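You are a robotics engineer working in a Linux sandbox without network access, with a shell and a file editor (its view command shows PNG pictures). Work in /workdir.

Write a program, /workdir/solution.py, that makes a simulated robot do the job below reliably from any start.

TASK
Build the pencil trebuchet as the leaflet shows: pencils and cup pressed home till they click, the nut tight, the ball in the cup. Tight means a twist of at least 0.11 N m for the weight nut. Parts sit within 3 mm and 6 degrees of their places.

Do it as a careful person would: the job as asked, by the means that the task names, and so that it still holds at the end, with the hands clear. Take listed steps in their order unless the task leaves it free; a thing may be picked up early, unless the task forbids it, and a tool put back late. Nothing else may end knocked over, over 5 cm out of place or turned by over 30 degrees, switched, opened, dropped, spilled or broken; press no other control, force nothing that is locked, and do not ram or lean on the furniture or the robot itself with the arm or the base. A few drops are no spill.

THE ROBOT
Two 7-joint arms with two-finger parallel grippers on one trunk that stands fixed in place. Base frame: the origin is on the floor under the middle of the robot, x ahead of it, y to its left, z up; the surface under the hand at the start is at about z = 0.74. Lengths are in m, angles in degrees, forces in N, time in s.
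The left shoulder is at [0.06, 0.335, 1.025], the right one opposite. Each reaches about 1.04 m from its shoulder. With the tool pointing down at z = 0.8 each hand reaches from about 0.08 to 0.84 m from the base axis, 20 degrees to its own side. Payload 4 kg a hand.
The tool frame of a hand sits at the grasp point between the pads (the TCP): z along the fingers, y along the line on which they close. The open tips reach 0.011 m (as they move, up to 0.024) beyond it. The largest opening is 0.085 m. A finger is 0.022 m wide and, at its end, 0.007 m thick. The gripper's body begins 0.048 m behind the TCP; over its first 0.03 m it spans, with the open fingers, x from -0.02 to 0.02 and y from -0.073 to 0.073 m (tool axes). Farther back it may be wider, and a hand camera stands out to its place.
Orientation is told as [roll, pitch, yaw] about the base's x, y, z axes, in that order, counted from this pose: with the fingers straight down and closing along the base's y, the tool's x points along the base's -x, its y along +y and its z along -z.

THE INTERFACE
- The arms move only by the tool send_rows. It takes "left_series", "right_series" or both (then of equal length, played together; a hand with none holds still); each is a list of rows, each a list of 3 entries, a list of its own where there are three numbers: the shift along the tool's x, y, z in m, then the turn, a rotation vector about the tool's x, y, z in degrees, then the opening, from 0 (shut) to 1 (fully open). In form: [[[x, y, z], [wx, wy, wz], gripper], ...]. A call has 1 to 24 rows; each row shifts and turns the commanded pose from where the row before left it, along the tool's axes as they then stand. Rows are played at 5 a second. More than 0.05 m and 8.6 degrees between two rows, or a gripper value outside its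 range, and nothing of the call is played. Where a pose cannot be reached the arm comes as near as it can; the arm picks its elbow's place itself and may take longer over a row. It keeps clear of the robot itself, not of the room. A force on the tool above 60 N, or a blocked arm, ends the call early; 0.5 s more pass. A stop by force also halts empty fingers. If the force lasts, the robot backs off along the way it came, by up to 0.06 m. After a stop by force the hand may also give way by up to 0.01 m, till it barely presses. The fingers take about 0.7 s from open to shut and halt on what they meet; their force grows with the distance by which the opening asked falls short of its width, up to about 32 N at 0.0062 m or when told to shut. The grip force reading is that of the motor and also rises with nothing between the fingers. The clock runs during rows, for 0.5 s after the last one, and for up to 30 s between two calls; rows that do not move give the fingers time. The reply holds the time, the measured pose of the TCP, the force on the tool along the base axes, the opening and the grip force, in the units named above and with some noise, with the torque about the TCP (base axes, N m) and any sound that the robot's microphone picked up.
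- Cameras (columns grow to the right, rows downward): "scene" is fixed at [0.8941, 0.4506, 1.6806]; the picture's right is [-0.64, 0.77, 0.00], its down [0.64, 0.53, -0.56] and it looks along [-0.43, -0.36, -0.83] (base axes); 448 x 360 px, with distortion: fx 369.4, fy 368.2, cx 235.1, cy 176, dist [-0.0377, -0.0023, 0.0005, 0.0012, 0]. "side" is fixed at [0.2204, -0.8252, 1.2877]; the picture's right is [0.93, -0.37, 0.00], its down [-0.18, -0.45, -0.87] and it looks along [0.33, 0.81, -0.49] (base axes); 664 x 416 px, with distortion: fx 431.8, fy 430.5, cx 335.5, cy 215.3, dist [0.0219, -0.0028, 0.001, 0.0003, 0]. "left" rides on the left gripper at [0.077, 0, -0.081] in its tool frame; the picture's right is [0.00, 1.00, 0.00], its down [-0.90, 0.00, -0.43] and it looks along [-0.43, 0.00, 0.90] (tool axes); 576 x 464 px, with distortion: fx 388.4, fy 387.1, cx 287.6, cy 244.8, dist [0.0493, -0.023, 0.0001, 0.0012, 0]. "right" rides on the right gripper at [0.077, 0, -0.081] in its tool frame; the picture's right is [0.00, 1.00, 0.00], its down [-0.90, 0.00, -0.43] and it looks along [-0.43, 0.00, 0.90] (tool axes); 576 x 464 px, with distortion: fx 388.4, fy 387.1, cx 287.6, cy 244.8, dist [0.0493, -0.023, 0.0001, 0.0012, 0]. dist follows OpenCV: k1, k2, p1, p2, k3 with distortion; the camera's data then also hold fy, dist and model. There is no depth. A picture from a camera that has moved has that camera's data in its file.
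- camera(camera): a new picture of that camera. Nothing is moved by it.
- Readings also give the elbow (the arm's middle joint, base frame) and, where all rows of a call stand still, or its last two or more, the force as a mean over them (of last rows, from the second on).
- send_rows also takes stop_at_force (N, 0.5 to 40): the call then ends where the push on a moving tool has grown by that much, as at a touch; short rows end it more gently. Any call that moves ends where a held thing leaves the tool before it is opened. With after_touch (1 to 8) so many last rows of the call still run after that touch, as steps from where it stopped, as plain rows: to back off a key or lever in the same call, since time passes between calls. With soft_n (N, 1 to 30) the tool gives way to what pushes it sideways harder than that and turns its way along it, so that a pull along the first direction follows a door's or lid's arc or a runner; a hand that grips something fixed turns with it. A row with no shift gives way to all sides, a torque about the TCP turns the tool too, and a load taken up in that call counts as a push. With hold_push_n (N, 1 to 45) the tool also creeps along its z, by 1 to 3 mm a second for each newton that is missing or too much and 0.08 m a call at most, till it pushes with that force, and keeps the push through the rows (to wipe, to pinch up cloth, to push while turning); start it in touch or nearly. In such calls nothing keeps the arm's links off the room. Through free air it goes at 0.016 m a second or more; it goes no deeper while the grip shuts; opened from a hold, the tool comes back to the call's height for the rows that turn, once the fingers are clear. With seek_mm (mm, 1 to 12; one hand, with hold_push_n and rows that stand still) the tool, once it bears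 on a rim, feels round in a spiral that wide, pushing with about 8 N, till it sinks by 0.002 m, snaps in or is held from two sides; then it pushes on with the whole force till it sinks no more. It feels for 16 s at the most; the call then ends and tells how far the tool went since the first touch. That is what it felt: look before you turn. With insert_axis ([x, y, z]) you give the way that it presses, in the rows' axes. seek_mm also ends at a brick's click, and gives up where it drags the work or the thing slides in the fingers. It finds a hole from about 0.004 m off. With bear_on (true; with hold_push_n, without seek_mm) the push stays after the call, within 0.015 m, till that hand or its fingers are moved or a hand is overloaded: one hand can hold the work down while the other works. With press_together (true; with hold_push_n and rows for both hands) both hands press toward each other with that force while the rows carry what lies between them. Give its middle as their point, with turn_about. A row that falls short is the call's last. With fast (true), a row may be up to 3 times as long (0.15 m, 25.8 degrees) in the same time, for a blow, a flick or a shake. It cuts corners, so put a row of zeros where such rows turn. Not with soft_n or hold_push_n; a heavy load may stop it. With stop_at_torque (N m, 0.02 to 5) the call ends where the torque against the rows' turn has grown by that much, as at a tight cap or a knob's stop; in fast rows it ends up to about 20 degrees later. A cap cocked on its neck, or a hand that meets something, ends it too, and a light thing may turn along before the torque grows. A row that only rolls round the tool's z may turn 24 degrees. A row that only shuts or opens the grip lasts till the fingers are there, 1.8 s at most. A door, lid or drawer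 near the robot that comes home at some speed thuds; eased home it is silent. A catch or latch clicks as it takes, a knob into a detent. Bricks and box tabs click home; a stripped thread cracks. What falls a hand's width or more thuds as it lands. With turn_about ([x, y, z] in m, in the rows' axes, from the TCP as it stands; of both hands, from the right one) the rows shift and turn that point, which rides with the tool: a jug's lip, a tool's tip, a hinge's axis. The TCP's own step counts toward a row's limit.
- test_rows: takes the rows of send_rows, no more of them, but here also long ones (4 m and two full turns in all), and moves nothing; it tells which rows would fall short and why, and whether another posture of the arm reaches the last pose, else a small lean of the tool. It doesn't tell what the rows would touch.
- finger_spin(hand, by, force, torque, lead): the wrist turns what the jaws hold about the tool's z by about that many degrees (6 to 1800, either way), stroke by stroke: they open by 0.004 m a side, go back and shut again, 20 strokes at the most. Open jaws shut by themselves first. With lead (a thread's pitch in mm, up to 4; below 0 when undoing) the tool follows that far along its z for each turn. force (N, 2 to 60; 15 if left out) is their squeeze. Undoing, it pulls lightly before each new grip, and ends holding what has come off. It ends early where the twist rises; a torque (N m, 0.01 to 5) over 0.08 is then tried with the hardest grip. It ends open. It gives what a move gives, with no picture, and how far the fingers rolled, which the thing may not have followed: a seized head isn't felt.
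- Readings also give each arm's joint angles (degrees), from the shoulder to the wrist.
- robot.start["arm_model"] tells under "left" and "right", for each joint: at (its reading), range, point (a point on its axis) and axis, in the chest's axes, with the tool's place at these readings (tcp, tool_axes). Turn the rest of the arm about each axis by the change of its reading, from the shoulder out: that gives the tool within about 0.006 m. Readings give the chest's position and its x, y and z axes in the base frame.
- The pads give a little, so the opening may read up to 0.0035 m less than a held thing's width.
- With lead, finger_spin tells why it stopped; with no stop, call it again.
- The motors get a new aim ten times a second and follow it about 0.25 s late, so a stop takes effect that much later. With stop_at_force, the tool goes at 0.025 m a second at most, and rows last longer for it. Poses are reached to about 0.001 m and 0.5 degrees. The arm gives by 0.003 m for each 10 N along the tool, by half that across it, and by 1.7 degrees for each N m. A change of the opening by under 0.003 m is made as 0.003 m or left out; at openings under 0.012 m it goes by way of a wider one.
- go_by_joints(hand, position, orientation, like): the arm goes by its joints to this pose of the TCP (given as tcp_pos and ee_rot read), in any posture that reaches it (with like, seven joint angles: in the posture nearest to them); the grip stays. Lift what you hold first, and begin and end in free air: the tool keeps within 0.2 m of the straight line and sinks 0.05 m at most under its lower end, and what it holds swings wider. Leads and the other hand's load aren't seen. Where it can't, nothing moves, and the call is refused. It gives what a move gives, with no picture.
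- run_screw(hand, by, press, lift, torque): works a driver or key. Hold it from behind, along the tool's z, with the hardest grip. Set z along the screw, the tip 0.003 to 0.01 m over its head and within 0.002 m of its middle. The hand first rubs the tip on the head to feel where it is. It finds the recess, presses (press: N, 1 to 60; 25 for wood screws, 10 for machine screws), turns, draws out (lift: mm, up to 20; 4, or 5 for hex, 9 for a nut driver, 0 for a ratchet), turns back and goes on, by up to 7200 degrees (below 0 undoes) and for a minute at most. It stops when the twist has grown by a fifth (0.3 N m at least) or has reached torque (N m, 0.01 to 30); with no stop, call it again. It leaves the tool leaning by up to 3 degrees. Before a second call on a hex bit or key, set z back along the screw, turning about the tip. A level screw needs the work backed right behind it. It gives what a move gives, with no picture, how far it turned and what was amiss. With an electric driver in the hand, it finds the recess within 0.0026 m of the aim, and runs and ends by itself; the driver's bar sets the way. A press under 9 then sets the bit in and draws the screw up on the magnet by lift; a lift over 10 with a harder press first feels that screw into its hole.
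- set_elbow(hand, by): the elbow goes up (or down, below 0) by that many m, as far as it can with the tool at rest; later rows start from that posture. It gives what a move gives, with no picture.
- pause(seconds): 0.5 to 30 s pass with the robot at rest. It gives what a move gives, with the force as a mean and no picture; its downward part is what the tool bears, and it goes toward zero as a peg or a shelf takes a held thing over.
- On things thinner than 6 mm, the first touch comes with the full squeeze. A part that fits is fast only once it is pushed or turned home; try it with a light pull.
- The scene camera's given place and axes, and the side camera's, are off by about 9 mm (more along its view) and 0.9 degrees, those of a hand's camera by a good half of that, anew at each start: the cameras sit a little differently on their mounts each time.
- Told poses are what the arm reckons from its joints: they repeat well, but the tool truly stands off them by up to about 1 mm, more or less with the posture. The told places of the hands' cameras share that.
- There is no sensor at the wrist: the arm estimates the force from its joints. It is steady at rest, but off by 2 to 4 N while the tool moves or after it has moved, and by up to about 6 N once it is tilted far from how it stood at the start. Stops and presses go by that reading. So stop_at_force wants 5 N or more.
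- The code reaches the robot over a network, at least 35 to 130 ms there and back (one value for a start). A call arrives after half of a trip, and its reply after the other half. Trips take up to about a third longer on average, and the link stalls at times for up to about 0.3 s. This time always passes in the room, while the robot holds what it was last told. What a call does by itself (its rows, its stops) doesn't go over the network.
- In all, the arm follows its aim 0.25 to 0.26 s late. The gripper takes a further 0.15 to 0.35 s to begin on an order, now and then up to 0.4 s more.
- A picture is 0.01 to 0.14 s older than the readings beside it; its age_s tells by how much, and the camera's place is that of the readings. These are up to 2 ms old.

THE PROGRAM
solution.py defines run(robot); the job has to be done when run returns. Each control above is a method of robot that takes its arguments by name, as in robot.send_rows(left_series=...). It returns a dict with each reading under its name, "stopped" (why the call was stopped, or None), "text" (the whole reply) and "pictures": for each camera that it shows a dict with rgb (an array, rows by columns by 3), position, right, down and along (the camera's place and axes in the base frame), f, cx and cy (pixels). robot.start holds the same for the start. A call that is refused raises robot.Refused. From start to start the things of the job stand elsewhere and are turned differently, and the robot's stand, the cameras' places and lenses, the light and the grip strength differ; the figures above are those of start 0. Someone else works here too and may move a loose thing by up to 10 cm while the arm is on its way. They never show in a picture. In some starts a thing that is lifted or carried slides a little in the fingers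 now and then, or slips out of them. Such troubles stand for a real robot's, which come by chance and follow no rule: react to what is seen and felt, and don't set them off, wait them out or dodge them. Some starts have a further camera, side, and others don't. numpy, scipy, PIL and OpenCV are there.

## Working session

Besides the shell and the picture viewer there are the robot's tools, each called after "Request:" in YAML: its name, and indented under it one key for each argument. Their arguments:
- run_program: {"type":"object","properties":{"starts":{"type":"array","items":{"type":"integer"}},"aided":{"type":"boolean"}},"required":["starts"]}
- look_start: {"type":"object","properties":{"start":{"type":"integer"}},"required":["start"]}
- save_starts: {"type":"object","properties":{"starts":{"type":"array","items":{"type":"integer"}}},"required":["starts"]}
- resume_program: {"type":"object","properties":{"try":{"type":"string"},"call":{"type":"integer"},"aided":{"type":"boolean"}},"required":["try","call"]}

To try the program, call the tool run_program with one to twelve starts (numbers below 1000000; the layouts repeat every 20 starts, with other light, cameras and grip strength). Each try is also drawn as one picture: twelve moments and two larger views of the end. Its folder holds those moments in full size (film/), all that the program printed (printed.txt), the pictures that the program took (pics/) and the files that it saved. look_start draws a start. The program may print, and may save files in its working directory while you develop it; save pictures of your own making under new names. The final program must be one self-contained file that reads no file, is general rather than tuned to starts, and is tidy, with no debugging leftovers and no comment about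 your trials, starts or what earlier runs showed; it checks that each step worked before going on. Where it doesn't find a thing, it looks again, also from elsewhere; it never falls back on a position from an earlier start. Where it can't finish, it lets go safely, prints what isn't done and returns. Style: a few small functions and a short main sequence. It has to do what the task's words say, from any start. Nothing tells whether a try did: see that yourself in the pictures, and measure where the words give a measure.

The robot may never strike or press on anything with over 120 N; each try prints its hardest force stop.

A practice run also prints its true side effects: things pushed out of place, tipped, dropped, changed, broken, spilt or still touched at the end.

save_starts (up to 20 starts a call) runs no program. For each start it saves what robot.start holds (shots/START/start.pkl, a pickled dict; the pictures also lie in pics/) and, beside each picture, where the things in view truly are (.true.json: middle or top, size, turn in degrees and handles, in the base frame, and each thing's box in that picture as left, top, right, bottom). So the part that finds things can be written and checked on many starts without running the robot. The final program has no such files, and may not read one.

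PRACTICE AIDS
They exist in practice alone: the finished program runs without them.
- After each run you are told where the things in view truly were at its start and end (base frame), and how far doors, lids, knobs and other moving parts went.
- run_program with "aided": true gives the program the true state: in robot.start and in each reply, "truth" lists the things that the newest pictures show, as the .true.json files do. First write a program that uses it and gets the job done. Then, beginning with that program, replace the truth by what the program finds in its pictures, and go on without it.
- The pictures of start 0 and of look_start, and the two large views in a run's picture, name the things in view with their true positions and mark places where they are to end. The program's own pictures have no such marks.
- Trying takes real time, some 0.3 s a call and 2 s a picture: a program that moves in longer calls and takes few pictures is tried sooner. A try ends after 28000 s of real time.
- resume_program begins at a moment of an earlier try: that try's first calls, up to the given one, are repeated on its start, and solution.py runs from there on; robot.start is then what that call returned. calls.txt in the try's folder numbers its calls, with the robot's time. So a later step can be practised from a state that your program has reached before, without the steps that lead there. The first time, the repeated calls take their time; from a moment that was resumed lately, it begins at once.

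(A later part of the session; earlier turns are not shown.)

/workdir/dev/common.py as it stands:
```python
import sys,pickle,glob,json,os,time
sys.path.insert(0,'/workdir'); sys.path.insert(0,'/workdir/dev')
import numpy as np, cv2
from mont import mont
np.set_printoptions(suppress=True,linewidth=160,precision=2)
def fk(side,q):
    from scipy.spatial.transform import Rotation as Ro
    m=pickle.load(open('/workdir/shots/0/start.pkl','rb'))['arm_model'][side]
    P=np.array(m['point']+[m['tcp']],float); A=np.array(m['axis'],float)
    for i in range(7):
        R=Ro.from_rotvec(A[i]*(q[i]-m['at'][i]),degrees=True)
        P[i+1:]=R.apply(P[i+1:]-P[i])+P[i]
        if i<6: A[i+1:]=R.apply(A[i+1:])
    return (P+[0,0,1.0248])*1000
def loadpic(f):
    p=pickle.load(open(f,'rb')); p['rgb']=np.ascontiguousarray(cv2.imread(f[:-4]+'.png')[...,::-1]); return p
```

```bash
cd /workdir; cat src/h_job.py; cat dev/hook.py; cat dev/mk.py; cat dev/e_nut.py; cat dev/audit.sh dev/lg.sh
```

```text
# ---------------------------------------------------------------- fitting

def align(cell, view, kinds, part):
    """Moves what is known of the work onto the picture, going by parts of these kinds. Tells whether they were seen."""
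    marks = cell.work(*kinds)
    view.covers = [part] + [thing for thing in cell.work() if thing not in marks]
    for reach, least in [(5, 0.35), (12, 0.45)]:
        move, merit = locate(view, marks, [3, 3, 0.3, 0.1, 0.1, 0.7], reach)
        if merit > least:
            for thing in cell.work():
                thing.pose = move @ thing.pose
            return True
    return False


def find_work(cell, hand):
    """Looks for the base round where it stood."""
    base = cell.fixtures['base']
    views = [cell.look_at(hand, base.middle + offset, 460) for offset in (-50 * X, 50 * X)]
    pose, merit = find_fixture(views, base.shape, base.pose, 110)
    move = flat(pose) @ inv(base.pose)
    for thing in cell.work() if merit > 0.3 else []:
        thing.pose = at(z=-move[2, 3]) @ move @ thing.pose
    cell.bumped = False


def place_of(cell, step):
    return cell.work(step.on)[0].pose @ step.place


def line_up(cell, hand, step):
    """Holds the part just over where it enters, true to the work as this camera sees it. Returns the part's place."""
    turned = inv(place_of(cell, step)) @ at(z=-step.short) @ best_turn(cell, hand, at(z=step.short) @ place_of(cell, step))
    tool = at(z=step.entry + step.hover) @ place_of(cell, step) @ turned @ inv(hand.held)
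    hand.travel(tool @ shift(step.aside), cell.room_for(hand))
    view = hand.look()
    check_hold(view, hand)
    if not align(cell, view, step.marks, hand.part):
        find_work(cell, hand)
        raise Trouble(f'the place for the {step.kind} was not to be seen')
    goal = place_of(cell, step) @ turned
    hand.settle(at(z=step.entry + 2.5) @ goal @ inv(hand.held), hand.held[:3, 3])
    return goal


def is_in(cell, hand, step):
    off = (hand.part.pose - place_of(cell, step))[:3, 3]
    return np.linalg.norm(off[:2]) < 5 and off[2] < step.short + step.spare and abs(hand.part.pose[2, 2]) > 0.98


TRIES = [(0, 0), (1, 0), (-1, 0), (0, 1), (0, -1), (2, 0), (-2, 0), (1, 1), (-1, -1), (1, -1), (-1, 1), (3, 0), (-3, 0)]


def set_down(cell, hand, step):
    """Lowers the part onto its seat. Where it stands on the rim it is lifted, and tried a little to each side."""
    level, start = line_up(cell, hand, step)[2, 3], hand.aim
    across = unit(start[:3, 1] * [1, 1, 0])
    for offset in 1.6 * np.array(TRIES[:13 if step.kind == 'pencil' else 5]) @ [np.cross(across, Z), across]:
        if offset.any():
            hand.send(between(hand.aim, start, 4))
            hand.send(shift(offset + np.outer([5, 5, 2.5, 0], Z)) @ start)
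        if step.short:
            lower(hand, level + step.short, 10, 4)
        elif not lower(hand, level + 3, step=2.4 if step.entry < 25 else 3.5):
            lower(hand, level - 2.5, step=1.2)
        if is_in(cell, hand, step):
            return
    raise Trouble(f'the {step.kind} did not go in')


def press(cell, hand, step, force):
    """Pushes the held part down bit by bit till it clicks, stands the whole force or slides in the fingers."""
    home = hand.pose[2, 3] - (hand.part.pose - place_of(cell, step))[2, 3]
    floor = home - 14
    hand_over(cell, hand)
    while not hand.clicked and hand.force[2] < force and hand.pose[2, 3] > floor:
        hand.move(at(z=-1.2) @ hand.aim, 1.2)
        floor = max(floor, hand.pose[2, 3] - 6) if hand.force[2] > 9 else floor
    if not (hand.clicked or hand.force[2] >= force and hand.pose[2, 3] < home + 1):
        raise Trouble(f'the {step.kind} did not click')


def press_pencil(cell, hand, step):
    if is_in(cell, hand, step):
        hand.move(flat(hand.part.pose) @ inv(hand.held), 2)
    else:
        set_down(cell, hand, step)
    press(cell, hand, step, 34)


def screw_on(cell, hand, step):
    """Sets the nut on its thread and turns it till it has stood the twist twice. The hand drifts as it spins, so each
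    round begins on the stud's axis."""
    if not is_in(cell, hand, step):
        set_down(cell, hand, step)
    hand_over(cell, hand)
    hand.set_opening(38.0)
    spot, tight = place_of(cell, step)[:3, 3] + (4.5 + tip(26)) * Z, 0
    for _ in range(14):
        hand.settle(shift(spot) @ flat(at(*-hand.pose[:3, 3]) @ hand.pose @ DOWN) @ DOWN)
        reply = hand.read(hand.robot.finger_spin(hand=hand.name, by=540, force=15, torque=0.15, lead=0.8))
        hand.aim, tight = hand.pose, (tight + 1) * ('torque asked' in reply['text'])
        if tight == 2:
            return
    raise Trouble('the nut did not get tight')


def hold_down(cell, hand):
    """Bears on the nut, so that the throwing arm stays on its prop while the cup is pressed on."""
    heights, nut = cell.room_for(hand), cell.work('nut')[0]
    stances = combine(at(z=21.7 + tip(10)), ROUND, DOWN)
    stance = stances[stance_cost(hand, nut.pose @ stances, 10, heights).argmin()]
    hand.opening = 10.0
    hand.travel(at(z=25) @ nut.pose @ stance, heights)
    hand.busy = True
    sight(cell, hand.look(), nut)
    hand.settle(nut.pose @ stance)
    if not hand.move(at(z=-22) @ hand.aim, 1.2, stop_at_force=6):
        raise Trouble('the nut was not felt')
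    for _ in range(2):
        hand.move(at(z=0.3 * (hand.force[2] - 34)) @ hand.aim, 1.2)


def press_cup(cell, hand, step):
    """Presses without a stop at touch, as that would make the other hand give way too."""
    helper, loose = cell.other(hand), not is_in(cell, hand, step)
    if loose:
        line_up(cell, hand, step)
    hold_down(cell, helper)
    if loose:
        hand.move(at(z=line_up(cell, hand, step)[2, 3] + 2.5 - hand.part.pose[2, 3]) @ hand.aim, 1.2)
    press(cell, hand, step, 16)
    let_go(cell, hand)
    helper.move(helper.pose, 3)
    let_go(cell, helper)


def centre_arm(cell):
    """The axle has some play between the blocks. Where the throwing arm has slid aside, the closing fingers bring it back,
    and ease it off the prop for a moment so that it stays there."""
    arm = cell.work('arm')[0]
    ways = ways_to_take(cell.hands, arm, grasps(HOLDS['arm'], (0, -15, 15)), cell.heights(arm))
    for _, hand, grasp, width in ways[:1] * 3:
        stand_before(cell, hand, arm.pose @ grasp, width)
        view = hand.look()
        align(cell, view, ['block'], arm)
        view.covers, arm.pose = cell.work('block', 'weight', 'nut'), cell.fixtures['base'].pose @ PIVOT
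        move, merit = locate(view, [arm], [1, 2, 0.3, 0.1, 0.1, 1], 4, arm.pose)
        if merit < 0.35 or abs((inv(arm.pose) @ move @ arm.pose @ np.array([STUD, PEG]))[:, 1, 3]).max() < 1.1:
            return
        hand.opening, hand.busy = width + 2 * ROOM, True
        reach_in(hand, arm.pose @ grasp)
        hand.squeeze(0)
        hand.send(shift(np.outer([1.5, 3, 3, 3, 1.5, 0], Z)) @ hand.aim)
        let_go(cell, hand)


# Heights over a part's place: where it enters, how far up it may stop and yet be in, and from where it slides down by itself.
Step = namedtuple('Step', 'kind on place entry spare seat marks short hover aside', defaults=(0, 22, 0 * X))
TOP, PIVOT = 159.5, at(z=170.6)

STEPS = [
    *(Step('pencil', 'base', shift(hole) @ at(z=TOP - 175), 15.5, 8, press_pencil, ['base'], hover=8, aside=14 * Y) for hole in HOLES),
    *(Step('grip', 'base', shift(hole) @ at(z=17), TOP, 40, set_down, ['pencil'], short=72) for hole in HOLES),
    *(Step('brace', 'base', at(x, 0, 39.5) @ turn(Z, 90), TOP - 34, 30, set_down, ['pencil'], short=30) for x in (24, -24)),
    *(Step('block', 'base', at(0, y, TOP - 18.3), 18.3, 7, set_down, ['pencil']) for y in (42, -42)),
    Step('prop', 'base', SOCKET @ at(z=-7), 7, 3.5, set_down, ['base']),
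    Step('arm', 'base', PIVOT, 12, 3.5, set_down, ['block']),
    *(Step('weight', 'arm', STUD @ at(z=13.8 + 9 * i), 44.6 - 9 * i, 12, set_down, ['arm']) for i in range(3)),
    Step('nut', 'arm', STUD @ at(z=36.3), 17.6, 13, screw_on, ['arm']),
    Step('cup', 'arm', PEG @ at(z=2.6), 5.1, 2.5, press_cup, ['arm'], aside=-28 * X),
    Step('ball', 'cup', at(z=20), 12, 3.5, set_down, ['cup'], short=6.5, aside=-28 * X)]


# ---------------------------------------------------------------- the job

def stuck_at_place(cell, step):
    """Looks for a part at or right over its place, and lists it. A pencil or cup that has not clicked may lean."""
    goal, shape = place_of(cell, step), SHAPES[step.kind]
    views = views_of(cell, Thing(step.kind, goal))
    lifts = [1] if step.kind == 'pencil' else np.arange(0, step.entry + 7, 3)
    poses = combine(shift(np.outer(lifts, Z)), goal, turn({'pencil': grid(8, 8, 1), 'cup': grid(40, 40, 8)}.get(step.kind, 0 * Z)))
    poses = sorted(poses, key=lambda T: -sum(view.scan(1.5, shape, T, 0 * Z[None])[0] for view in views))[:12]
    pose, merit = max((refine(views, shape, T, [1.5, 1.5, 1.2, 2, 2, 2], (5, 3, 2, 2)) for T in poses), key=lambda found: found[1])
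    part = Thing(step.kind, pose)
    if merit > 0.45 and pose[2, 3] > goal[2, 3] - 2 and is_new(cell, part):
        cell.loose.append(part)
    return part in cell.loose


def find_again(cell, step):
    """Looks for the part whose pose is in doubt: over its place, where it came from, and then on the table."""
    part = cell.lost
    near_place, near_origin = (np.linalg.norm((pose - part.pose)[:2, 3]) < 60 for pose in (place_of(cell, step), part.origin))
    if not (near_place and stuck_at_place(cell, step) or near_origin and examine(cell, Thing(part.kind, part.origin))):
        search(cell, part.kind, part.middle)
    cell.lost = None


def fetch(cell, step):
    """Takes a part for the step, in a grasp in which it can be fitted, and returns the hand that holds it.
    One that has fallen onto the base comes first, before it is fenced in."""
    goal = at(z=step.short) @ place_of(cell, step)
    hands = [cell.nearest(goal[:3, 3])] if step.kind == 'cup' else cell.hands
    choices = grasps(HOLDS[step.kind], {'pencil': ANY_TILT, 'cup': (0, -15, 15)}.get(step.kind, SOME_TILT))
    for _ in range(12):
        if not any(part.kind == step.kind for part in cell.loose):
            search(cell, step.kind, goal[:3, 3])
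        maps = [(part, cell.heights(part)) for part in cell.loose if part.kind == step.kind]
        options = [(plan(part, ways_to_take(hands, part, choices, heights), [goal], heights), part) for part, heights in maps]
        (cost, hand, grasp, width, _), part = min(options, key=lambda option: option[0][0] - 2 * option[1].sure - 99 * cell.on_base(option[1]))
        if not part.sure:
            cell.lose(part)
            find_again(cell, step)
        elif cost < NO:
            pick(cell, hand, part, grasp, width)
            hand.ready = True
            return hand
        else:
            set_aside(cell, part, hands)
    raise Trouble(f'the {step.kind} cannot be taken')


def sits(pose, place):
    off = (pose - place)[:3, 3]
    return np.linalg.norm(off[:2]) < 4.5 and abs(off[2]) < 2.5


def confirm(cell, hand, step):
    """Checks by eye that the part which was let go sits in its place."""
    view, part = hand.look(), Thing(step.kind, place_of(cell, step))
    align(cell, view, step.marks, part)
    view.covers, part.pose = cell.work(), place_of(cell, step)
    move, merit = locate(view, [part], [1, 1, 1, 0.3, 0.3, 0.7], 3)
    if merit < 0.35 or not sits(move @ part.pose, part.pose):
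        raise Trouble(f'the {part.kind} is not in its place')
    part.pose = move @ part.pose if part.kind == 'arm' else part.pose
    cell.built, cell.lost = cell.built + [part], None


def put_back(cell):
    """Returns a part that is held in no fit way to where it came from, or else to a free place."""
    for hand in cell.hands:
        if hand.part and not hand.ready:
            origin = hand.part.origin
            goals = np.concatenate([[origin], *free_places(cell, hand.part, ROUND @ shift(-origin[:3, 3]) @ origin, [hand])])
            cost = stance_cost(hand, at(z=6) @ goals @ inv(hand.held), hand.width, cell.room_for(hand))
            put_down(cell, hand, goals[np.argmin(cost + 9 * (np.arange(len(goals)) > 0))])


def fit_part(step, cell):
    put_back(cell)
    if cell.bumped and not any(hand.part for hand in cell.hands):
        find_work(cell, cell.left)
    if cell.lost:
        find_again(cell, step)
    fast = step.seat is set_down or any(hand.clicked for hand in cell.hands)
    for part in cell.loose:
        if part.kind == step.kind and fast and sits(part.pose, place_of(cell, step)):
            cell.loose.remove(part)
            return cell.built.append(Thing(part.kind, place_of(cell, step)))
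    hand = next((hand for hand in cell.hands if hand.part), None) or fetch(cell, step)
    step.seat(cell, hand, step)
    if hand.part or hand.busy:
        let_go(cell, hand)
    confirm(cell, hand, step)


def clear_hands(cell):
    """Puts down whatever is still held and parks both hands."""
    for hand in cell.hands:
        hand.ready = False
    put_back(cell)
    for hand in cell.hands:
        cell.park(hand)


def back_off(cell):
    """Gets both hands clear of the work. A part that is still held stays in the hand."""
    for hand in sorted(cell.hands, key=lambda hand: not hand.part):
        with suppress(Trouble, hand.robot.Refused):
            if hand.part:
                hand.squeeze(hand.opening)
            if hand.part and hand.grip >= 0.5:
                hand.move(at(z=12) @ hand.aim, 3, stop_at_force=15)
            elif hand.part or hand.busy:
                let_go(cell, hand)


def insist(cell, name, task):
    """Tries till the task is done, and tells whether it is. After every third try a held part is taken anew."""
    tries = 0
    for hand in cell.hands:
        hand.shunned, hand.clicked = [], False
    while tries < 12:
        try:
            task(cell)
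            return True
        except Exception as trouble:
            tries += getattr(trouble, 'tries', 1)
            cell.bumped |= isinstance(trouble, Bump)
            print(f'While trying to {name}: {trouble}.')
            back_off(cell)
            for hand in cell.hands:
                hand.ready &= tries % 3 > 0
    return False


JOB = [('find the parts', survey), *((f'fit the {step.kind}', partial(fit_part, step)) for step in STEPS), ('centre the arm', centre_arm)]


def run(robot):
    cv2.setNumThreads(1)
    cell, todo = Cell(robot), list(JOB)
    while todo and insist(cell, *todo[0]):
        todo.pop(0)
    if not insist(cell, 'clear the hands', clear_hands):
        todo.append(('clear the hands', clear_hands))
    print('Not done: ' + ', '.join(name for name, _ in todo) + '.' if todo else 'The trebuchet is built.')


# ======== development hooks
import pickle as _pk, json as _js, os as _os, time as _tm, traceback as _tb, re as _re
np.set_printoptions(suppress=True, precision=1, linewidth=200)
_log = open('log.txt', 'a', buffering=1); _st = {'n': 0, 'k': 0, 't': 0}
def LOG(*a): print(_re.sub(r'\[ ', '[', _re.sub(' +', ' ', ' '.join(map(str, [f"[{_st['n']}]", *a])))), file=_log)
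class Spy:
    def __init__(s, robot): s._r = robot; s.start = robot.start; s.Refused = robot.Refused
    def __getattr__(s, name):
        f = getattr(s._r, name)
        def call(**kw):
            _st['n'] += 1
            try: r = f(**kw)
            except Exception as e:
                LOG(name, 'REFUSED', e); raise
            if name == 'camera':
                _st['truth'] = r.get('truth'); return r
            if name == 'test_rows':
                if 'short' in r['text']: LOG('test', r['text'][:150])
                return r
            hs = [h for h in ('left', 'right') if h + '_series' in kw or kw.get('hand') == h]
            _st['t'] = r.get('t', 0)
            if len(hs) == 1 and np.linalg.norm(r[('left' if hs[0] == 'right' else 'right') + '_ft_force']) > 9: hs.append('left' if hs[0] == 'right' else 'right')
            extra = [l for l in r['text'].split('\n') if l.strip() and not _re.match(r'(t|left_[a-z_ ]+|right_[a-z_ ]+|chest [a-z]+|head pan, tilt):', l)]
            extra = [_re.sub('the commanded pose now.*|the force on the tool changed by as much as was asked', '', l) for l in extra if 'joints allow a turn' not in l]
            if name != 'pause' or kw['seconds'] != 0.5 or len(extra) > 0:
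                LOG(name[:4], *[(f'{k[0]}{len(v)}' if 'series' in k else f'{k[-5:]}={v}') for k, v in kw.items()],
                *[f"{np.array(r[h + '_tcp_pos']) * 1000} r{np.array(r[h + '_ee_rot'])} F{np.array(r[h + '_ft_force'])} w{r[h + '_grip_width'] * 1000:.1f} g{r[h + '_grasp_force']} " + (f"q{np.round(r[h + '_joint angles']).astype(int)}" if len(kw.get(h + '_series', [])) > 12 and len(kw) == 1 else '') for h in hs], '|', ' / '.join(extra))
            return r
        return call
def _true(kind, p):
    L = [t for t in _st.get('truth') or [] if 'centre' in t and kind in t['name'].split()[-1]]
    if not L: return ''
    t = min(L, key=lambda t: np.linalg.norm(np.multiply(t['centre'], 1000) - p))
    return f"TRUE d{np.multiply(t['centre'], 1000) - p} tilt{t.get('tilt')} yaw{t.get('yaw')}"
def _save_view(view):
    if not hasattr(view, 'tag'):
        _st['k'] += 1; view.tag = f"{_st['n']:04d}_{view.hand.name[0]}"
        cv2.imwrite(f'v{view.tag}.png', view.rgb[..., ::-1]); h = view.hand
        _pk.dump(dict(f=view.f, centre=view.centre, size=view.size, tool=view.tool, hand=h.name, mount=h.mount, balance=h.balance, width=h.width, held=h.held if h.part else None, kind=h.part and h.part.kind), open(f'v{view.tag}.pkl', 'wb'))
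_look = Hand.look
def _look2(self):
    v = _look(self); _save_view(v); return v
Hand.look = _look2
_locate = locate
def locate(view, things, spread, *a, **k):
    move, merit = _locate(view, things, spread, *a, **k); _note(view, things, move, merit, 'locate'); return move, merit
def _note(view, things, move, merit, what):
    mid = np.mean([t.middle for t in things], 0)
    LOG(what, view.tag, things[0].kind, len(things), 'merit %.2f' % merit, 'at', apply(move, mid), 'd', apply(move, mid) - mid, 'rot', rotvec(move), _true(things[0].kind, apply(move, mid)) if len(things) == 1 else '')
    f = f'o{view.tag}.jpg'
    if not hasattr(view, 'im'): view.im = cv2.resize(view.rgb[..., ::-1], None, fx=2, fy=2, interpolation=cv2.INTER_CUBIC)
    for t in things:
        for p in (view.outline(t.shape, move @ t.pose)[1] + .5) * 2 - .5: cv2.circle(view.im, tuple(np.round(p * 16).astype(int)), 12, (255, 0, 255), -1, cv2.LINE_AA, 4)
    cv2.imwrite(f, view.im)
_follow = follow
def follow(view, thing, tool):
    global locate
    keep, locate = locate, _locate
    try: move, merit = _follow(view, thing, tool)
    finally: locate = keep
    _note(view, [thing], move, merit, 'follow'); return move, merit
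_examine = examine
def examine(cell, part):
    r = _examine(cell, part); p = cell.loose[-1] if r else part
    LOG('examine', p.kind, r, p.middle, 'z-axis', 100 * p.pose[:3, 2], _true(p.kind, p.middle)); return r
_stuck = stuck_at_place
def stuck_at_place(cell, step):
    r = _stuck(cell, step); p = cell.loose[-1]
    LOG('examine at place', step.kind, r, *([(p.pose - place_of(cell, step))[:3, 3], 100 * p.pose[:3, 2]] if r else [])); return r
_init = Trouble.__init__
def _tinit(self, *a): LOG('TROUBLE', *a); _init(self, *a)
Trouble.__init__ = _tinit
def _dump(cell, name):
    rs = [h.robot for h in cell.hands]
    for h in cell.hands: h.robot = None
    def th(t): return (t.kind, t.pose)
    d = dict(n=_st['n'], hands=[{k: (th(v) if k == 'part' and v else v) for k, v in h.__dict__.items()} for h in cell.hands], fixtures=[th(t) for t in cell.fixtures.values()],
             loose=[th(t) for t in cell.loose], built=[th(t) for t in cell.built], other={k: v for k, v in cell.__dict__.items() if k not in ('hands', 'left', 'right', 'fixtures', 'loose', 'built', 'lost')})
    _pk.dump(d, open(name, 'wb'))
    for h, r in zip(cell.hands, rs): h.robot = r
def _load(robot, name):
    d = _pk.load(open(name, 'rb')); cell = object.__new__(_Cell); cell.hands = []
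    for hd in d['hands']:
        h = object.__new__(Hand); h.__dict__.update(hd); h.robot = robot; h.ready, h.shunned, h.clicked = False, [], False; h.part = h.part and Thing(*h.part); cell.hands.append(h)
    cell.hands = cell.left, cell.right = tuple(cell.hands); cell.lost = None; cell.bumped = False
    cell.fixtures = {k: Thing(k, T) for k, T in d['fixtures']}; cell.loose = [Thing(*t) for t in d['loose']]; cell.built = [Thing(*t) for t in d['built']]
    _st['n'] = d['n']; return cell
_insist, _run, _Cell, _ALL = insist, run, Cell, list(JOB)
def insist(cell, name, task):
    i = ([t is task for _, t in _ALL] + [True]).index(True) - 1
    if i >= 0: _dump(cell, f'ck{i:02d}.pkl')
    _st['step'] = i; LOG(f'===== step {i} {name} cpu {_tm.process_time():.0f}')
    if i == 0: LOG('loose', *[f'{t.kind} {t.middle} t{angle(t.pose[:3, 2], Z):.0f};' for t in cell.things()])
    return _insist(cell, name, task)
def run(robot):
    global Cell, JOB
    robot = Spy(robot); JOB = _ALL[:_UNTIL + 1]
    if _RESUME:
        Cell = lambda r: _load(r, _RESUME); JOB = JOB[int(_RESUME[-6:-4]) + 1:]
    _park = _Cell.park
    try:
        if _EXPERIMENT: exec(open(_EXPERIMENT).read(), globals()); experiment(Cell(robot))
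        else: _run(robot)
    except Exception:
        LOG(_tb.format_exc()); print(_tb.format_exc().strip().split('\n')[-1])
    print(f"step {_st.get('step')} calls {_st['n']} t {_st['t']} cpu {_tm.process_time():.0f}")
_send = Hand.send
def _send2(self, poses, **how):
    if 'drops' not in _st:
        rng = _st['rng'] = np.random.default_rng(int(abs(self.first[:3, 3]).sum() * 100)); _st['drops'] = [int(rng.choice(g)) for g in _DROPS]; _st['drops'] and LOG('drops', _st['drops'])
    if self.part and self.ready and _st.get('step') in _st['drops'] and len(poses) > 8:
        _st['drops'].remove(_st['step']); k = int(_st['rng'].integers(4, 9)); rows = self.rows(poses[:k + 2])
        for r in rows[self.name + '_series'][k:]: r[2] = min((self.width + 25) / 85, 1)
        self.read(self.robot.send_rows(**rows)); self.aim = self.pose; self.read(self.robot.pause(seconds=1))
        raise Trouble('dropped on purpose')
    return _send(self, poses, **how)
Hand.send = _send2
"""mk.py [final] [ck=path] [until=n] [exp=file]"""
import sys, glob, pickle
a = dict(x.split('=') if '=' in x else (x, 1) for x in sys.argv[1:])
src = ''.join(open(f).read() for f in sorted(glob.glob('/workdir/src/*.py')))
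if 'final' not in a:
    ck = a.get('ck') and '/workdir/runs/' + a['ck'] + '.pkl'
    src += f"\n_RESUME, _UNTIL, _EXPERIMENT = {ck!r}, {int(a.get('until', 99))}, {a.get('exp') and '/workdir/dev/' + a['exp']!r}\n" + open('/workdir/dev/hook.py').read()
    src += f"_DROPS = {[[int(i) for i in g.split(',')] for g in a.get('drop', '').split('/') if g]}\n"
    if ck: print('call', pickle.load(open(ck, 'rb'))['n'])
open('/workdir/solution.py', 'w').write(src); compile(src, 'solution.py', 'exec'); print(len(src.splitlines()), 'lines')
def experiment(cell):
    _st['n'] = 840
    for h in cell.hands:
        h.read(h.robot.start); h.aim = h.pose; h.opening = h.width
    p = [p for p in cell.loose if p.kind == 'nut'][0]; cell.lose(p); p.pose = at(629, -21, 840)
    for name, task in _ALL[18:]:
        if not insist(cell, name, task): break
    insist(cell, 'clear', clear_hands)
#!/bin/bash
for d in /workdir/runs/$1*; do awk -v n=$(basename $d) '/===== step/{s=$4} /snap|click/&&!/TROUBLE/{c=c" "s} /leant/{l++} /torque asked/{t++} END{print n, "clicks" c, "| leant", l+0, "| torque", t+0}' $d/log.txt; done
#!/bin/bash
# lg.sh run [from-step] : compact log
awk -v s="===== step ${2:-0} " 'index($0,s){p=1} p' /workdir/runs/$1*/log.txt | grep -v -E "loose|^ " | sed -E 's/ q\[[^]]*\]//; s/stopped in row ([0-9]+) \([a-z]+ hand\): /STOP\1 /' | cut -c1-${W:-260} | grep -v -E "${HIDE:-\] send [lr][0-9]+ \[.*\| $}"
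```

```bash
cd /workdir/dev; ./audit.sh 054; ls /workdir/runs/054_start30710 | head -20; ls /workdir/runs/054_start30710/film; awk '/^\[(60[0-9]|61[0-9]|62[0-9]|7[0-4][0-9])\]/' /workdir/runs/054_start30710/log.txt | cut -c1-230 | grep -v -E "send [lr][0-9]+ \[.*\| $" | head -60
```

```text
054_start30003 clicks 0 1 2 3 18 | leant 0 | torque 2
054_start30104 clicks 0 1 2 3 18 | leant 0 | torque 2
054_start30205 clicks 0 1 2 3 18 | leant 0 | torque 2
054_start30306 clicks 0 1 2 3 18 | leant 0 | torque 2
054_start30407 clicks 0 1 2 3 18 | leant 0 | torque 2
054_start30508 clicks 0 1 2 3 18 | leant 0 | torque 2
054_start30609 clicks 0 1 2 3 18 | leant 0 | torque 2
054_start30710 clicks 0 1 2 3 | leant 0 | torque 0
054_start30811 clicks 0 1 2 3 18 | leant 0 | torque 2
054_start30912 clicks 0 1 2 3 18 | leant 0 | torque 2
054_start31016 clicks 0 1 2 3 18 | leant 0 | torque 2
054_start31118 clicks 0 1 2 3 18 | leant 0 | torque 2
calls.txt
ck00.pkl
ck01.pkl
ck02.pkl
ck03.pkl
ck04.pkl
ck05.pkl
ck06.pkl
ck07.pkl
ck08.pkl
ck09.pkl
ck10.pkl
ck11.pkl
ck12.pkl
ck13.pkl
ck14.pkl
ck15.pkl
ck16.pkl
ck17.pkl
ck21.pkl
00_0s.png
01_56s.png
02_123s.png
03_222s.png
04_341s.png
05_530s.png
06_827s.png
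07_1037s.png
08_1328s.png
09_1670s.png
10_2311s.png
11_2592s.png
[605] locate 0605_l arm 1 merit 0.81 at [543.2 -94.8 790.4] d [0.7 -0.1 0. ] rot [-0. 0. 0.1] 
[610] send l9 force=8 [599. -96.5 785.3] r[-0.3 0. 177.8] F[1.7 -0.3 -0.3] w25.1 g0.2 | 
[614] send l19 [572. 47.2 983.4] r[-0.4 0.3 113.2] F[1.1 -0.5 0.2] w0.0 g21.7 q[21 42 -17 59 11 80 31] | heard: thud / stopped in row 14 (left hand): the held thing left the tool; the commanded pose is now the measured one
[614] TROUBLE a part slipped in the fingers
[615] TROUBLE a part slipped in the fingers
[616] TROUBLE a part slipped in the fingers
[617] TROUBLE a part slipped in the fingers
[618] TROUBLE a part slipped in the fingers
[619] TROUBLE a part slipped in the fingers
[724] set_ hand=right by=0.1 [520.9 -212.2 971.3] r[-14.7 -0.2 89.2] F[-1.4 -1.7 1. ] w84.8 g0.0 | right hand out of reach, approached as far as the arm can: row 1
[726] examine arm True [570.8 -155.1 793.5] z-axis [42.4 -22.9 87.6] 
[729] set_ hand=right by=0.1 [609.4 -101.1 846.9] r[27.8 -8. 75.7] F[-3.1 -0.7 3.2] w48.1 g0.0 | right hand out of reach, approached as far as the arm can: row 1
[731] locate 0731_r arm 1 merit 0.51 at [571.1 -154.8 793.6] d [0.3 0.3 0. ] rot [0. 0. 0.2] 
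[736] send r9 force=8 [585.8 -86.3 798.8] r[27.9 -8. 75.8] F[-0.1 -2.5 3.4] w25.9 g0.1 | 
[743] follow 0743_r arm 1 merit 0.63 at [568.8 154.5 990.7] d [0.2 -0.3 0.5] rot [0.4 -0.5 -0.2] 
[743] locate 0743_r block 2 merit 0.70 at [565.1 121.6 922.9] d [0.2 -0.8 0.2] rot [0. 0. -0.2] 
[748] send r5 force=6 [563.5 85.2 954.8] r[-0.5 -1. -91.2] F[-1. 0.1 2.9] w18.1 g29.2 | 
[749] send r5 force=6 [564.8 85. 954.7] r[-0.5 -1.1 -91.3] F[-1.1 -0.1 3.2] w18.1 g29.1 | stopped in row 5 (right hand): ; 
```

```bash
cd /workdir/dev; cat off.py; cat t_plan.py; cat ed.py; ls /workdir/runs/054_start30710/v07[0-3]*.png
```

```text
from common import *
import types
def build(*names):
    m=types.ModuleType('S'); src=''.join(open(f'/workdir/src/{n}.py').read() for n in names)
    open('/tmp/S_%d.py'%os.getpid(),'w').write(src); exec(compile(src,'/tmp/S_%d.py'%os.getpid(),'exec'),m.__dict__); return m
class FakeHand:
    def __init__(s,name,mount): s.name=name; s.mount=mount
def views(S,run,tag='',hands=None,mm=1):
    M=S.at(77,0,-81)@S.turn(S.Y,-25.4)@S.turn(S.Z,90)
    hands=hands or {n:FakeHand(n,M) for n in('left','right')}; V=[]
    for f in sorted(glob.glob(f'/workdir/runs/{run}/{tag}*.pkl')):
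        if not os.path.exists(f[:-4]+'.png'): continue
        p=loadpic(f); h=hands[p['hand']]; h.pose=p['pose'].copy(); h.pose[:3,3]*=mm; h.width=p['width']*mm; v=S.View(p,h); v.name=os.path.basename(f)[:-4]; V.append(v)
    return V,hands
def draw(S,v,items,scale=2,crop=None,text=None):
    im=cv2.resize(v.rgb[...,::-1],None,fx=scale,fy=scale,interpolation=cv2.INTER_CUBIC); al=[]
    for sh,T,*name in items:
        _,uv,_=v.outline(sh,T); al.append(uv)
        for p in (uv+.5)*scale-.5: cv2.circle(im,tuple(np.round(p*16).astype(int)),10,(255,0,255),-1,cv2.LINE_AA,4)
        if name and len(uv): cv2.putText(im,name[0],tuple((uv.max(0)*scale).astype(int)),0,0.45,(0,0,255),1)
    if crop:
        al=np.concatenate(al); c=((al.min(0)+al.max(0))/2*scale).astype(int) if len(al) else np.array([0,0])
        im=cv2.copyMakeBorder(im,crop,crop,crop,crop,0)[c[1]+crop//2:c[1]+crop//2+crop,c[0]+crop//2:c[0]+crop//2+crop].copy()
    if text: cv2.putText(im,text,(3,14),0,0.5,(0,255,255),1)
    return im
def truth(run): return pickle.load(open(f'/workdir/runs/{run}/truth.pkl','rb'))
def dims(S,name,build,d0,sets,ps=(3,3,1,.3,.3,2),ds=1.0,reaches=(8,6,4,3,2,2,2),crop=200,scale=3):
    """sets: list of (T, views); shared dimensions"""
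    keys=list(d0); cache={}; n=len(sets)
    sets=[(S.refine(V,build(**d0),T,ps,reaches[:4])[0],V) for T,V in sets]
    def model(x):
        k=tuple(x[6*n:])
        if k not in cache: cache[k]=build(**{k:d0[k]+x[6*n+i] for i,k in enumerate(keys)})
        return [(v,cache[k],S.shift(T[:3,3])@S.nudge(x[6*j:6*j+6])@S.shift(-T[:3,3])@T) for j,(T,V) in enumerate(sets) for v in V]
    from scipy.spatial import cKDTree
    sg=np.array(list(ps)*n+list(np.broadcast_to(ds,len(keys))),float); x=np.zeros(len(sg)); E=np.eye(len(sg))
    for reach in list(reaches[2:])+[2,2]:
        M=[]
        for v,sh,T in model(x*sg):
            P,uv,nn,w=v.match(sh,T,reach); M.append((cKDTree(sh.edges[:,0]).query(P)[1],uv,nn,w,len(sh.edges)))
        w0=np.concatenate([m[3] for m in M])
        def res(x): return np.concatenate([np.sum((v.project(S.apply(T,sh.edges[np.minimum(m[0],len(sh.edges)-1),0]))-m[1])*m[2],1) for (v,sh,T),m in zip(model(x*sg),M)])
        r=res(x); J=np.stack([(res(x+1e-5*e)-r)/1e-5 for e in E],1); J[:,np.abs(J).max(0)>1e3]=0; dx=0*x
        for _ in range(6):
            w=.25*w0/(1+((r+J@dx)/(.3*reach))**2); dx=-np.linalg.solve(J.T*w@J+E,J.T*w@r+x)
        x+=dx
    q=np.mean(w0*np.exp(-(r+J@dx)**2)); x=x*sg
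    print(name,'q',round(q,2),{k:round(float(d0[k]+x[6*n+i]),1) for i,k in enumerate(keys)},[(T[:3,3]+x[6*j:6*j+3]).round(1).tolist() for j,(T,V) in enumerate(sets)][:3])
    return [draw(S,v,[(sh,T)],scale,crop) for v,sh,T in model(x)]
def calviews(S,s,tag=''):
    M,W=pickle.load(open('/workdir/dev/fix.pkl','rb'))[s]
    return views(S,f'011_start{s}',tag,{n:FakeHand(n,m) for n,m in M.items()})[0],W
def allsrc(): return build(*[os.path.basename(f)[:-3] for f in sorted(glob.glob('/workdir/src/*.py'))])
def vload(S,run,tag):
    f=glob.glob(f'/workdir/runs/{run}/v{int(tag):04d}_?.pkl')[0]; d=pickle.load(open(f,'rb'))
    v=object.__new__(S.View); v.rgb=np.ascontiguousarray(cv2.imread(f[:-4]+'.png')[...,::-1]); v.f,v.centre,v.size,v.tool=d['f'],d['centre'],d['size'],d['tool']
    v.hand=FakeHand(d['hand'],d['mount']); v.hand.balance=d['balance']; v.hand.pose=d['tool']; v.fingers=S.Thing('hand',d['tool'],S.fingers(d['width'])); v.covers=[]; v.name=str(tag); v.part=None
    if d['kind']: v.part=S.Thing(d['kind'],d['tool']@d['held']); v.covers=[v.part]
    return v
def ck(S,run,i):
    d=pickle.load(open(f'/workdir/runs/{run}/ck{i:02d}.pkl','rb'))
    return {k:S.Thing(k,T) for k,T in d['fixtures']},[S.Thing(*t) for t in d['loose']],[S.Thing(*t) for t in d['built']]
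"""t_plan.py run ck : plan for the step offline"""
from off import *
import sys,time
S=allsrc(); np.set_printoptions(suppress=True,precision=1,linewidth=200)
def load(run,i):
    d=pickle.load(open(glob.glob(f'/workdir/runs/{run}*/ck{i:02d}.pkl')[0],'rb')); cell=object.__new__(S.Cell); cell.hands=[]
    for hd in d['hands']:
        h=object.__new__(S.Hand); h.__dict__.update(hd); h.part=None; h.ready,h.shunned,h.grip=False,[],0; cell.hands.append(h)
    cell.hands=cell.left,cell.right=tuple(cell.hands); cell.lost=None; cell.bumped=False
    cell.fixtures={k:S.Thing(k,T) for k,T in d['fixtures']}; cell.loose=[S.Thing(*t) for t in d['loose']]; cell.built=[S.Thing(*t) for t in d['built']]
    return cell
def slant(T): return round(float(S.angle(T[:3,2],-S.Z)))
def pick(cell,hand,part,grasp,width):
    T=part.pose@grasp; cell.loose.remove(part); hand.part,hand.held,hand.width=part,S.inv(grasp),width
    out.append(f"{hand.name[0]}{slant(T)}({hand.strain(T):.1f})" + (f"@{part.middle[:2].round()}" if slant(T)>20 or hand.strain(T)>.6 else ''))
def put_down(cell,hand,goal):
    T=goal@S.inv(hand.held); p=hand.part; p.pose=goal; hand.part=None; cell.loose.append(p); out.append(f">{slant(T)}({hand.strain(T):.1f}){p.middle[:2].round()}t{S.angle(goal[:3,2],S.Z):.0f}")
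S.pick,S.put_down=pick,put_down; S.Cell.room_for=lambda c,h:c.heights()
def nosearch(*a): raise S.Trouble('missing')
S.search=nosearch
def play(cell,i0):
    global out
    for step in S.STEPS[i0:]:
        out=[]; t=time.time()
        try:
            h=S.fetch(cell,step); g=S.best_turn(cell,h,S.at(z=step.short)@S.place_of(cell,step)); T=g@S.inv(h.held); out.append(f">>{slant(T)}({h.strain(T):.1f})"); h.part=None
            odd=len(out)>2 or '@' in out[0] or h.strain(T)>.6
        except S.Trouble as e: out.append('!!! '+str(e)); odd=True
        cell.built.append(S.Thing(step.kind,S.place_of(cell,step)))
        if odd: print('  ',step.kind,*out,f'{time.time()-t:.0f}s')
    arm=cell.work('arm')[0]; w=S.ways_to_take(cell.hands,arm,S.grasps(S.HOLDS['arm'],(0,-15,15)),cell.heights(arm)); print('   centre',[(round(c,1),h.name,g[:3,3].round().tolist()) for c,h,g,_ in w[:1]])
if __name__=='__main__':
    for run in sys.argv[1:]: print(run); play(load(run,0),0)
def sub(p, *pairs):
    p='/workdir/'+p; s=open(p).read()
    for a,b in zip(pairs[::2],pairs[1::2]):
        assert s.count(a)==1,(p,a,s.count(a)); s=s.replace(a,b)
    open(p,'w').write(s)
def span(p, a, b, new):
    p='/workdir/'+p; s=open(p).read(); i=s.index(a); j=s.index(b,i) if b else len(s)
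    open(p,'w').write(s[:i]+new+s[j:])
/workdir/runs/054_start30710/v0701_r.png
/workdir/runs/054_start30710/v0705_r.png
/workdir/runs/054_start30710/v0709_r.png
/workdir/runs/054_start30710/v0713_r.png
/workdir/runs/054_start30710/v0717_r.png
/workdir/runs/054_start30710/v0721_r.png
/workdir/runs/054_start30710/v0726_r.png
/workdir/runs/054_start30710/v0731_r.png
```

```bash
cd /workdir/runs/054_start30710; python3 -c "
import cv2,numpy as np
ims=[cv2.imread(f'v{n:04d}_r.png') for n in (717,721,726,731)]
cv2.imwrite('/tmp/a.png',np.vstack([np.hstack(ims[:2]),np.hstack(ims[2:])]))"; ls v06[1-9]*.png
```

```text
v0627_l.png
v0631_l.png
v0635_l.png
v0643_r.png
v0647_r.png
v0653_r.png
v0659_l.png
v0665_r.png
v0671_l.png
v0675_l.png
v0679_l.png
v0683_l.png
v0687_l.png
v0691_l.png
v0697_r.png
```

View /tmp/a.png

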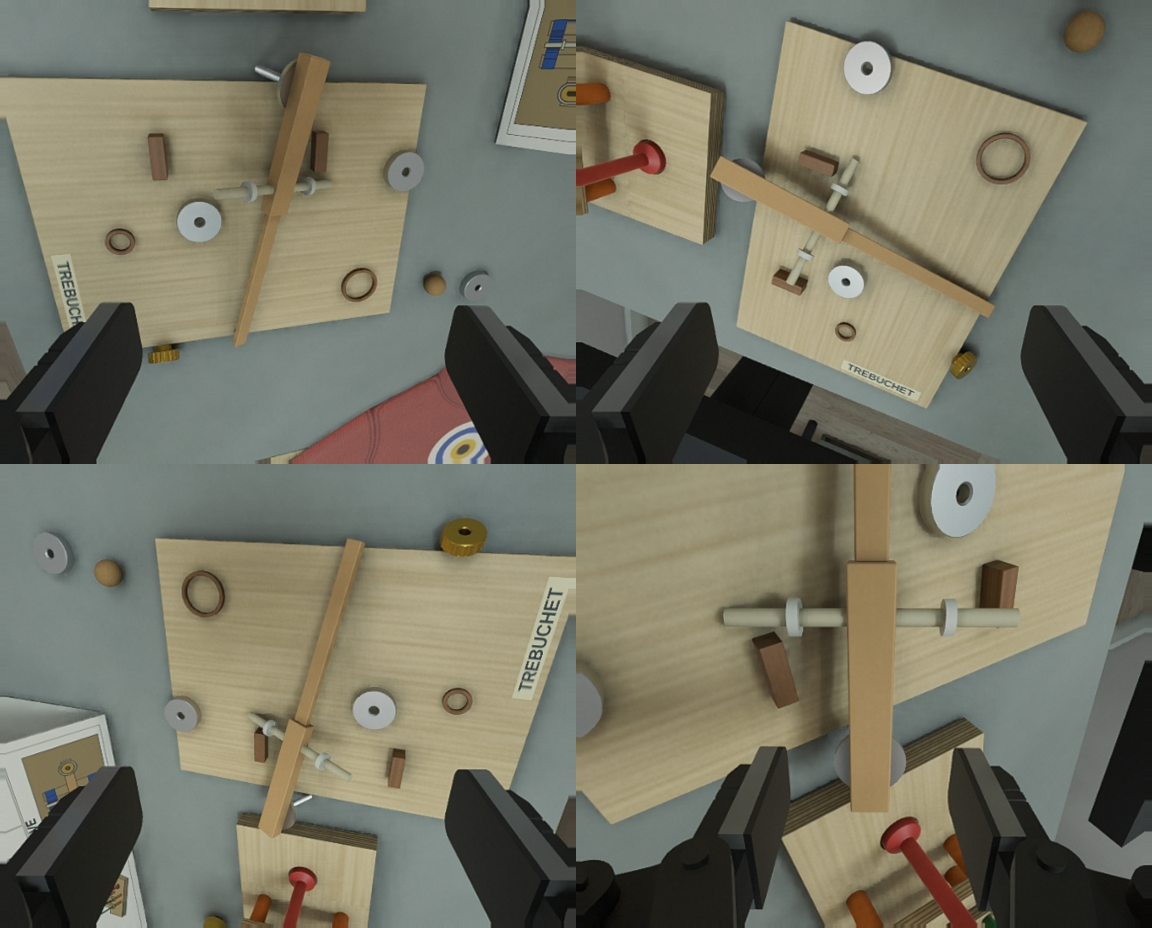

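```bash
cd /workdir/dev; grep -E "fing |TROUBLE|===== step 1[3-9]" /workdir/runs/054_start30710/log.txt | sed -n '1,60p' | cut -c1-420 | tail -42 | head -24; echo; grep -E "fing " /workdir/runs/054_start30003/log.txt | cut -c1-420; echo; for d in /workdir/runs/05[0-4]_*; do awk '/===== step/{s=$4} s==13&&/(locate|follow) .* arm /{printf "%s:%s ", $2, $7} END{print ""}' $d/log.txt; done | sort | uniq | head -50
```

```text
[598] ===== step 13 fit the arm cpu 140
[614] TROUBLE a part slipped in the fingers
[615] TROUBLE a part slipped in the fingers
[616] TROUBLE a part slipped in the fingers
[617] TROUBLE a part slipped in the fingers
[618] TROUBLE a part slipped in the fingers
[619] TROUBLE a part slipped in the fingers
[754] ===== step 14 fit the weight cpu 1228
[794] ===== step 15 fit the weight cpu 1234
[835] ===== step 16 fit the weight cpu 1240
[875] ===== step 17 fit the nut cpu 1244
[918] fing hand=right by=540 force=15 orque=0.15 lead=0.8 [559.4 52.1 997.4] r[0. -0.3 -167.2] F[-1.3 -0.3 1.9] w38.1 g0.0 | fingers rolled: 540.0 / strokes: 5
[923] fing hand=right by=540 force=15 orque=0.15 lead=0.8 [559.2 52.1 1000. ] r[-0.1 -0.2 -167.7] F[-1.7 -2.3 1.9] w38.1 g0.1 | fingers rolled: 540.0 / strokes: 5
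[928] fing hand=right by=540 force=15 orque=0.15 lead=0.8 [560.4 53.3 999.8] r[0.4 -0.5 -168.4] F[-2.2 -2.5 1.4] w38.1 g0.0 | fingers rolled: 540.0 / strokes: 5
[933] fing hand=right by=540 force=15 orque=0.15 lead=0.8 [558.9 52.9 999.3] r[-0.3 -0.3 -168.5] F[-1.7 -0.1 2.1] w38.1 g0.0 | fingers rolled: 540.0 / strokes: 5
[937] fing hand=right by=540 force=15 orque=0.15 lead=0.8 [561.1 53.6 1000.1] r[-0.7 0.5 -168.5] F[-1.3 -2.1 2.9] w38.1 g0.0 | fingers rolled: 540.0 / strokes: 5
[942] fing hand=right by=540 force=15 orque=0.15 lead=0.8 [559.4 50.2 997.7] r[0. -0.4 -128.7] F[-3. -0.5 3.1] w0.0 g23.9 | heard: thud, thud / fingers rolled: 500.0 / strokes: 4 / stopped: the grip shut on nothing
[947] fing hand=right by=540 force=15 orque=0.15 lead=0.8 [560.5 51.2 997.4] r[-0.1 0.1 -128.7] F[-0.3 -1.2 3.4] w0.0 g23.6 | fingers rolled: 0.0 / strokes: 0 / stopped: the jaws are shut, and hold nothing
[952] fing hand=right by=540 force=15 orque=0.15 lead=0.8 [560.5 50.7 996.5] r[-0.1 0. -128.7] F[-2. -2.5 1.4] w0.0 g23.6 | fingers rolled: 0.0 / strokes: 0 / stopped: the jaws are shut, and hold nothing
[956] fing hand=right by=540 force=15 orque=0.15 lead=0.8 [560.2 51.3 997.8] r[0.3 0.1 -128.7] F[-2. 0.3 2.5] w0.0 g23.1 | fingers rolled: 0.0 / strokes: 0 / stopped: the jaws are shut, and hold nothing
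[961] fing hand=right by=540 force=15 orque=0.15 lead=0.8 [560.7 50.8 998. ] r[-0.2 -0.1 -128.7] F[-1.5 0. 3.3] w0.0 g23.7 | fingers rolled: 0.0 / strokes: 0 / stopped: the jaws are shut, and hold nothing
[966] fing hand=right by=540 force=15 orque=0.15 lead=0.8 [560.8 51.5 997.9] r[0.3 0. -128.7] F[-2.6 -1.1 2.4] w0.0 g23.4 | fingers rolled: 0.0 / strokes: 0 / stopped: the jaws are shut, and hold nothing
[968] fing hand=right by=540 force=15 orque=0.15 lead=0.8 [560.4 51.3 997.2] r[-0.2 -0.2 -128.7] F[-3. -0.5 2.7] w0.0 g23.5 | fingers rolled: 0.0 / strokes: 0 / stopped: the jaws are shut, and hold nothing
[973] fing hand=right by=540 force=15 orque=0.15 lead=0.8 [560.3 51.4 997.1] r[0.3 0. -128.7] F[-0.8 0.2 3. ] w0.0 g22.9 | fingers rolled: 0.0 / strokes: 0 / stopped: the jaws are shut, and hold nothing

[831] fing hand=right by=540 force=15 orque=0.15 lead=0.8 [567.5 -98.9 995.6] r[0.3 0.2 45. ] F[-0.8 2. -2.6] w38.5 g0.1 | fingers rolled: 540.0 / strokes: 4
[836] fing hand=right by=540 force=15 orque=0.15 lead=0.8 [565.5 -98.1 995.9] r[0.5 -0.3 44.5] F[-0.7 2.6 -2.6] w38.5 g0.1 | fingers rolled: 540.0 / strokes: 4
[839] fing hand=right by=540 force=15 orque=0.15 lead=0.8 [563.7 -98.3 996.1] r[0.6 -0.2 44.6] F[0.4 1. -2. ] w38.5 g0.1 | fingers rolled: 540.0 / strokes: 4
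[844] fing hand=right by=540 force=15 orque=0.15 lead=0.8 [565.6 -98.3 994.8] r[0.4 0.5 44.6] F[0. 1.2 -1. ] w38.1 g0.0 | fingers rolled: 540.0 / strokes: 4
[849] fing hand=right by=540 force=15 orque=0.15 lead=0.8 [565.8 -97.3 997.2] r[0.2 0. -157.9] F[-1.7 0.5 -1.7] w38.5 g0.0 | fingers rolled: 12.0 / strokes: 2 / stopped: the twist at the wrist rose to the torque asked for
[851] fing hand=right by=540 force=15 orque=0.15 lead=0.8 [565.2 -97.9 997.1] r[-0.1 -0.1 -166.2] F[0. 0.9 -0.4] w38.1 g0.0 | fingers rolled: 2.0 / strokes: 2 / stopped: the twist at the wrist rose to the torque asked for


locate:0.67 follow:0.71 locate:0.69 
locate:0.70 follow:0.69 locate:0.70 
locate:0.70 follow:0.70 locate:0.70 
locate:0.70 follow:0.71 locate:0.73 
locate:0.70 follow:0.73 locate:0.73 
locate:0.71 follow:0.70 locate:0.72 
locate:0.72 follow:0.65 locate:0.72 
locate:0.72 follow:0.69 locate:0.73 
locate:0.72 follow:0.72 locate:0.77 
locate:0.73 follow:0.70 locate:0.79 
locate:0.73 follow:0.72 locate:0.69 
locate:0.74 follow:0.64 locate:0.73 
locate:0.74 follow:0.69 locate:0.71 
locate:0.74 follow:0.70 locate:0.74 
locate:0.74 follow:0.72 locate:0.75 
locate:0.74 follow:0.72 locate:0.77 
locate:0.75 follow:0.65 locate:0.75 
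locate:0.75 follow:0.70 locate:0.73 
locate:0.76 follow:0.69 locate:0.76 
locate:0.76 follow:0.73 locate:0.79 
locate:0.76 follow:0.74 locate:0.75 
locate:0.77 follow:0.76 locate:0.73 
locate:0.78 follow:0.70 locate:0.73 
locate:0.81 locate:0.51 follow:0.63 locate:0.45 awk: fatal: cannot open file `/workdir/runs/053_start21715/log.txt' for reading: No such file or directory
```

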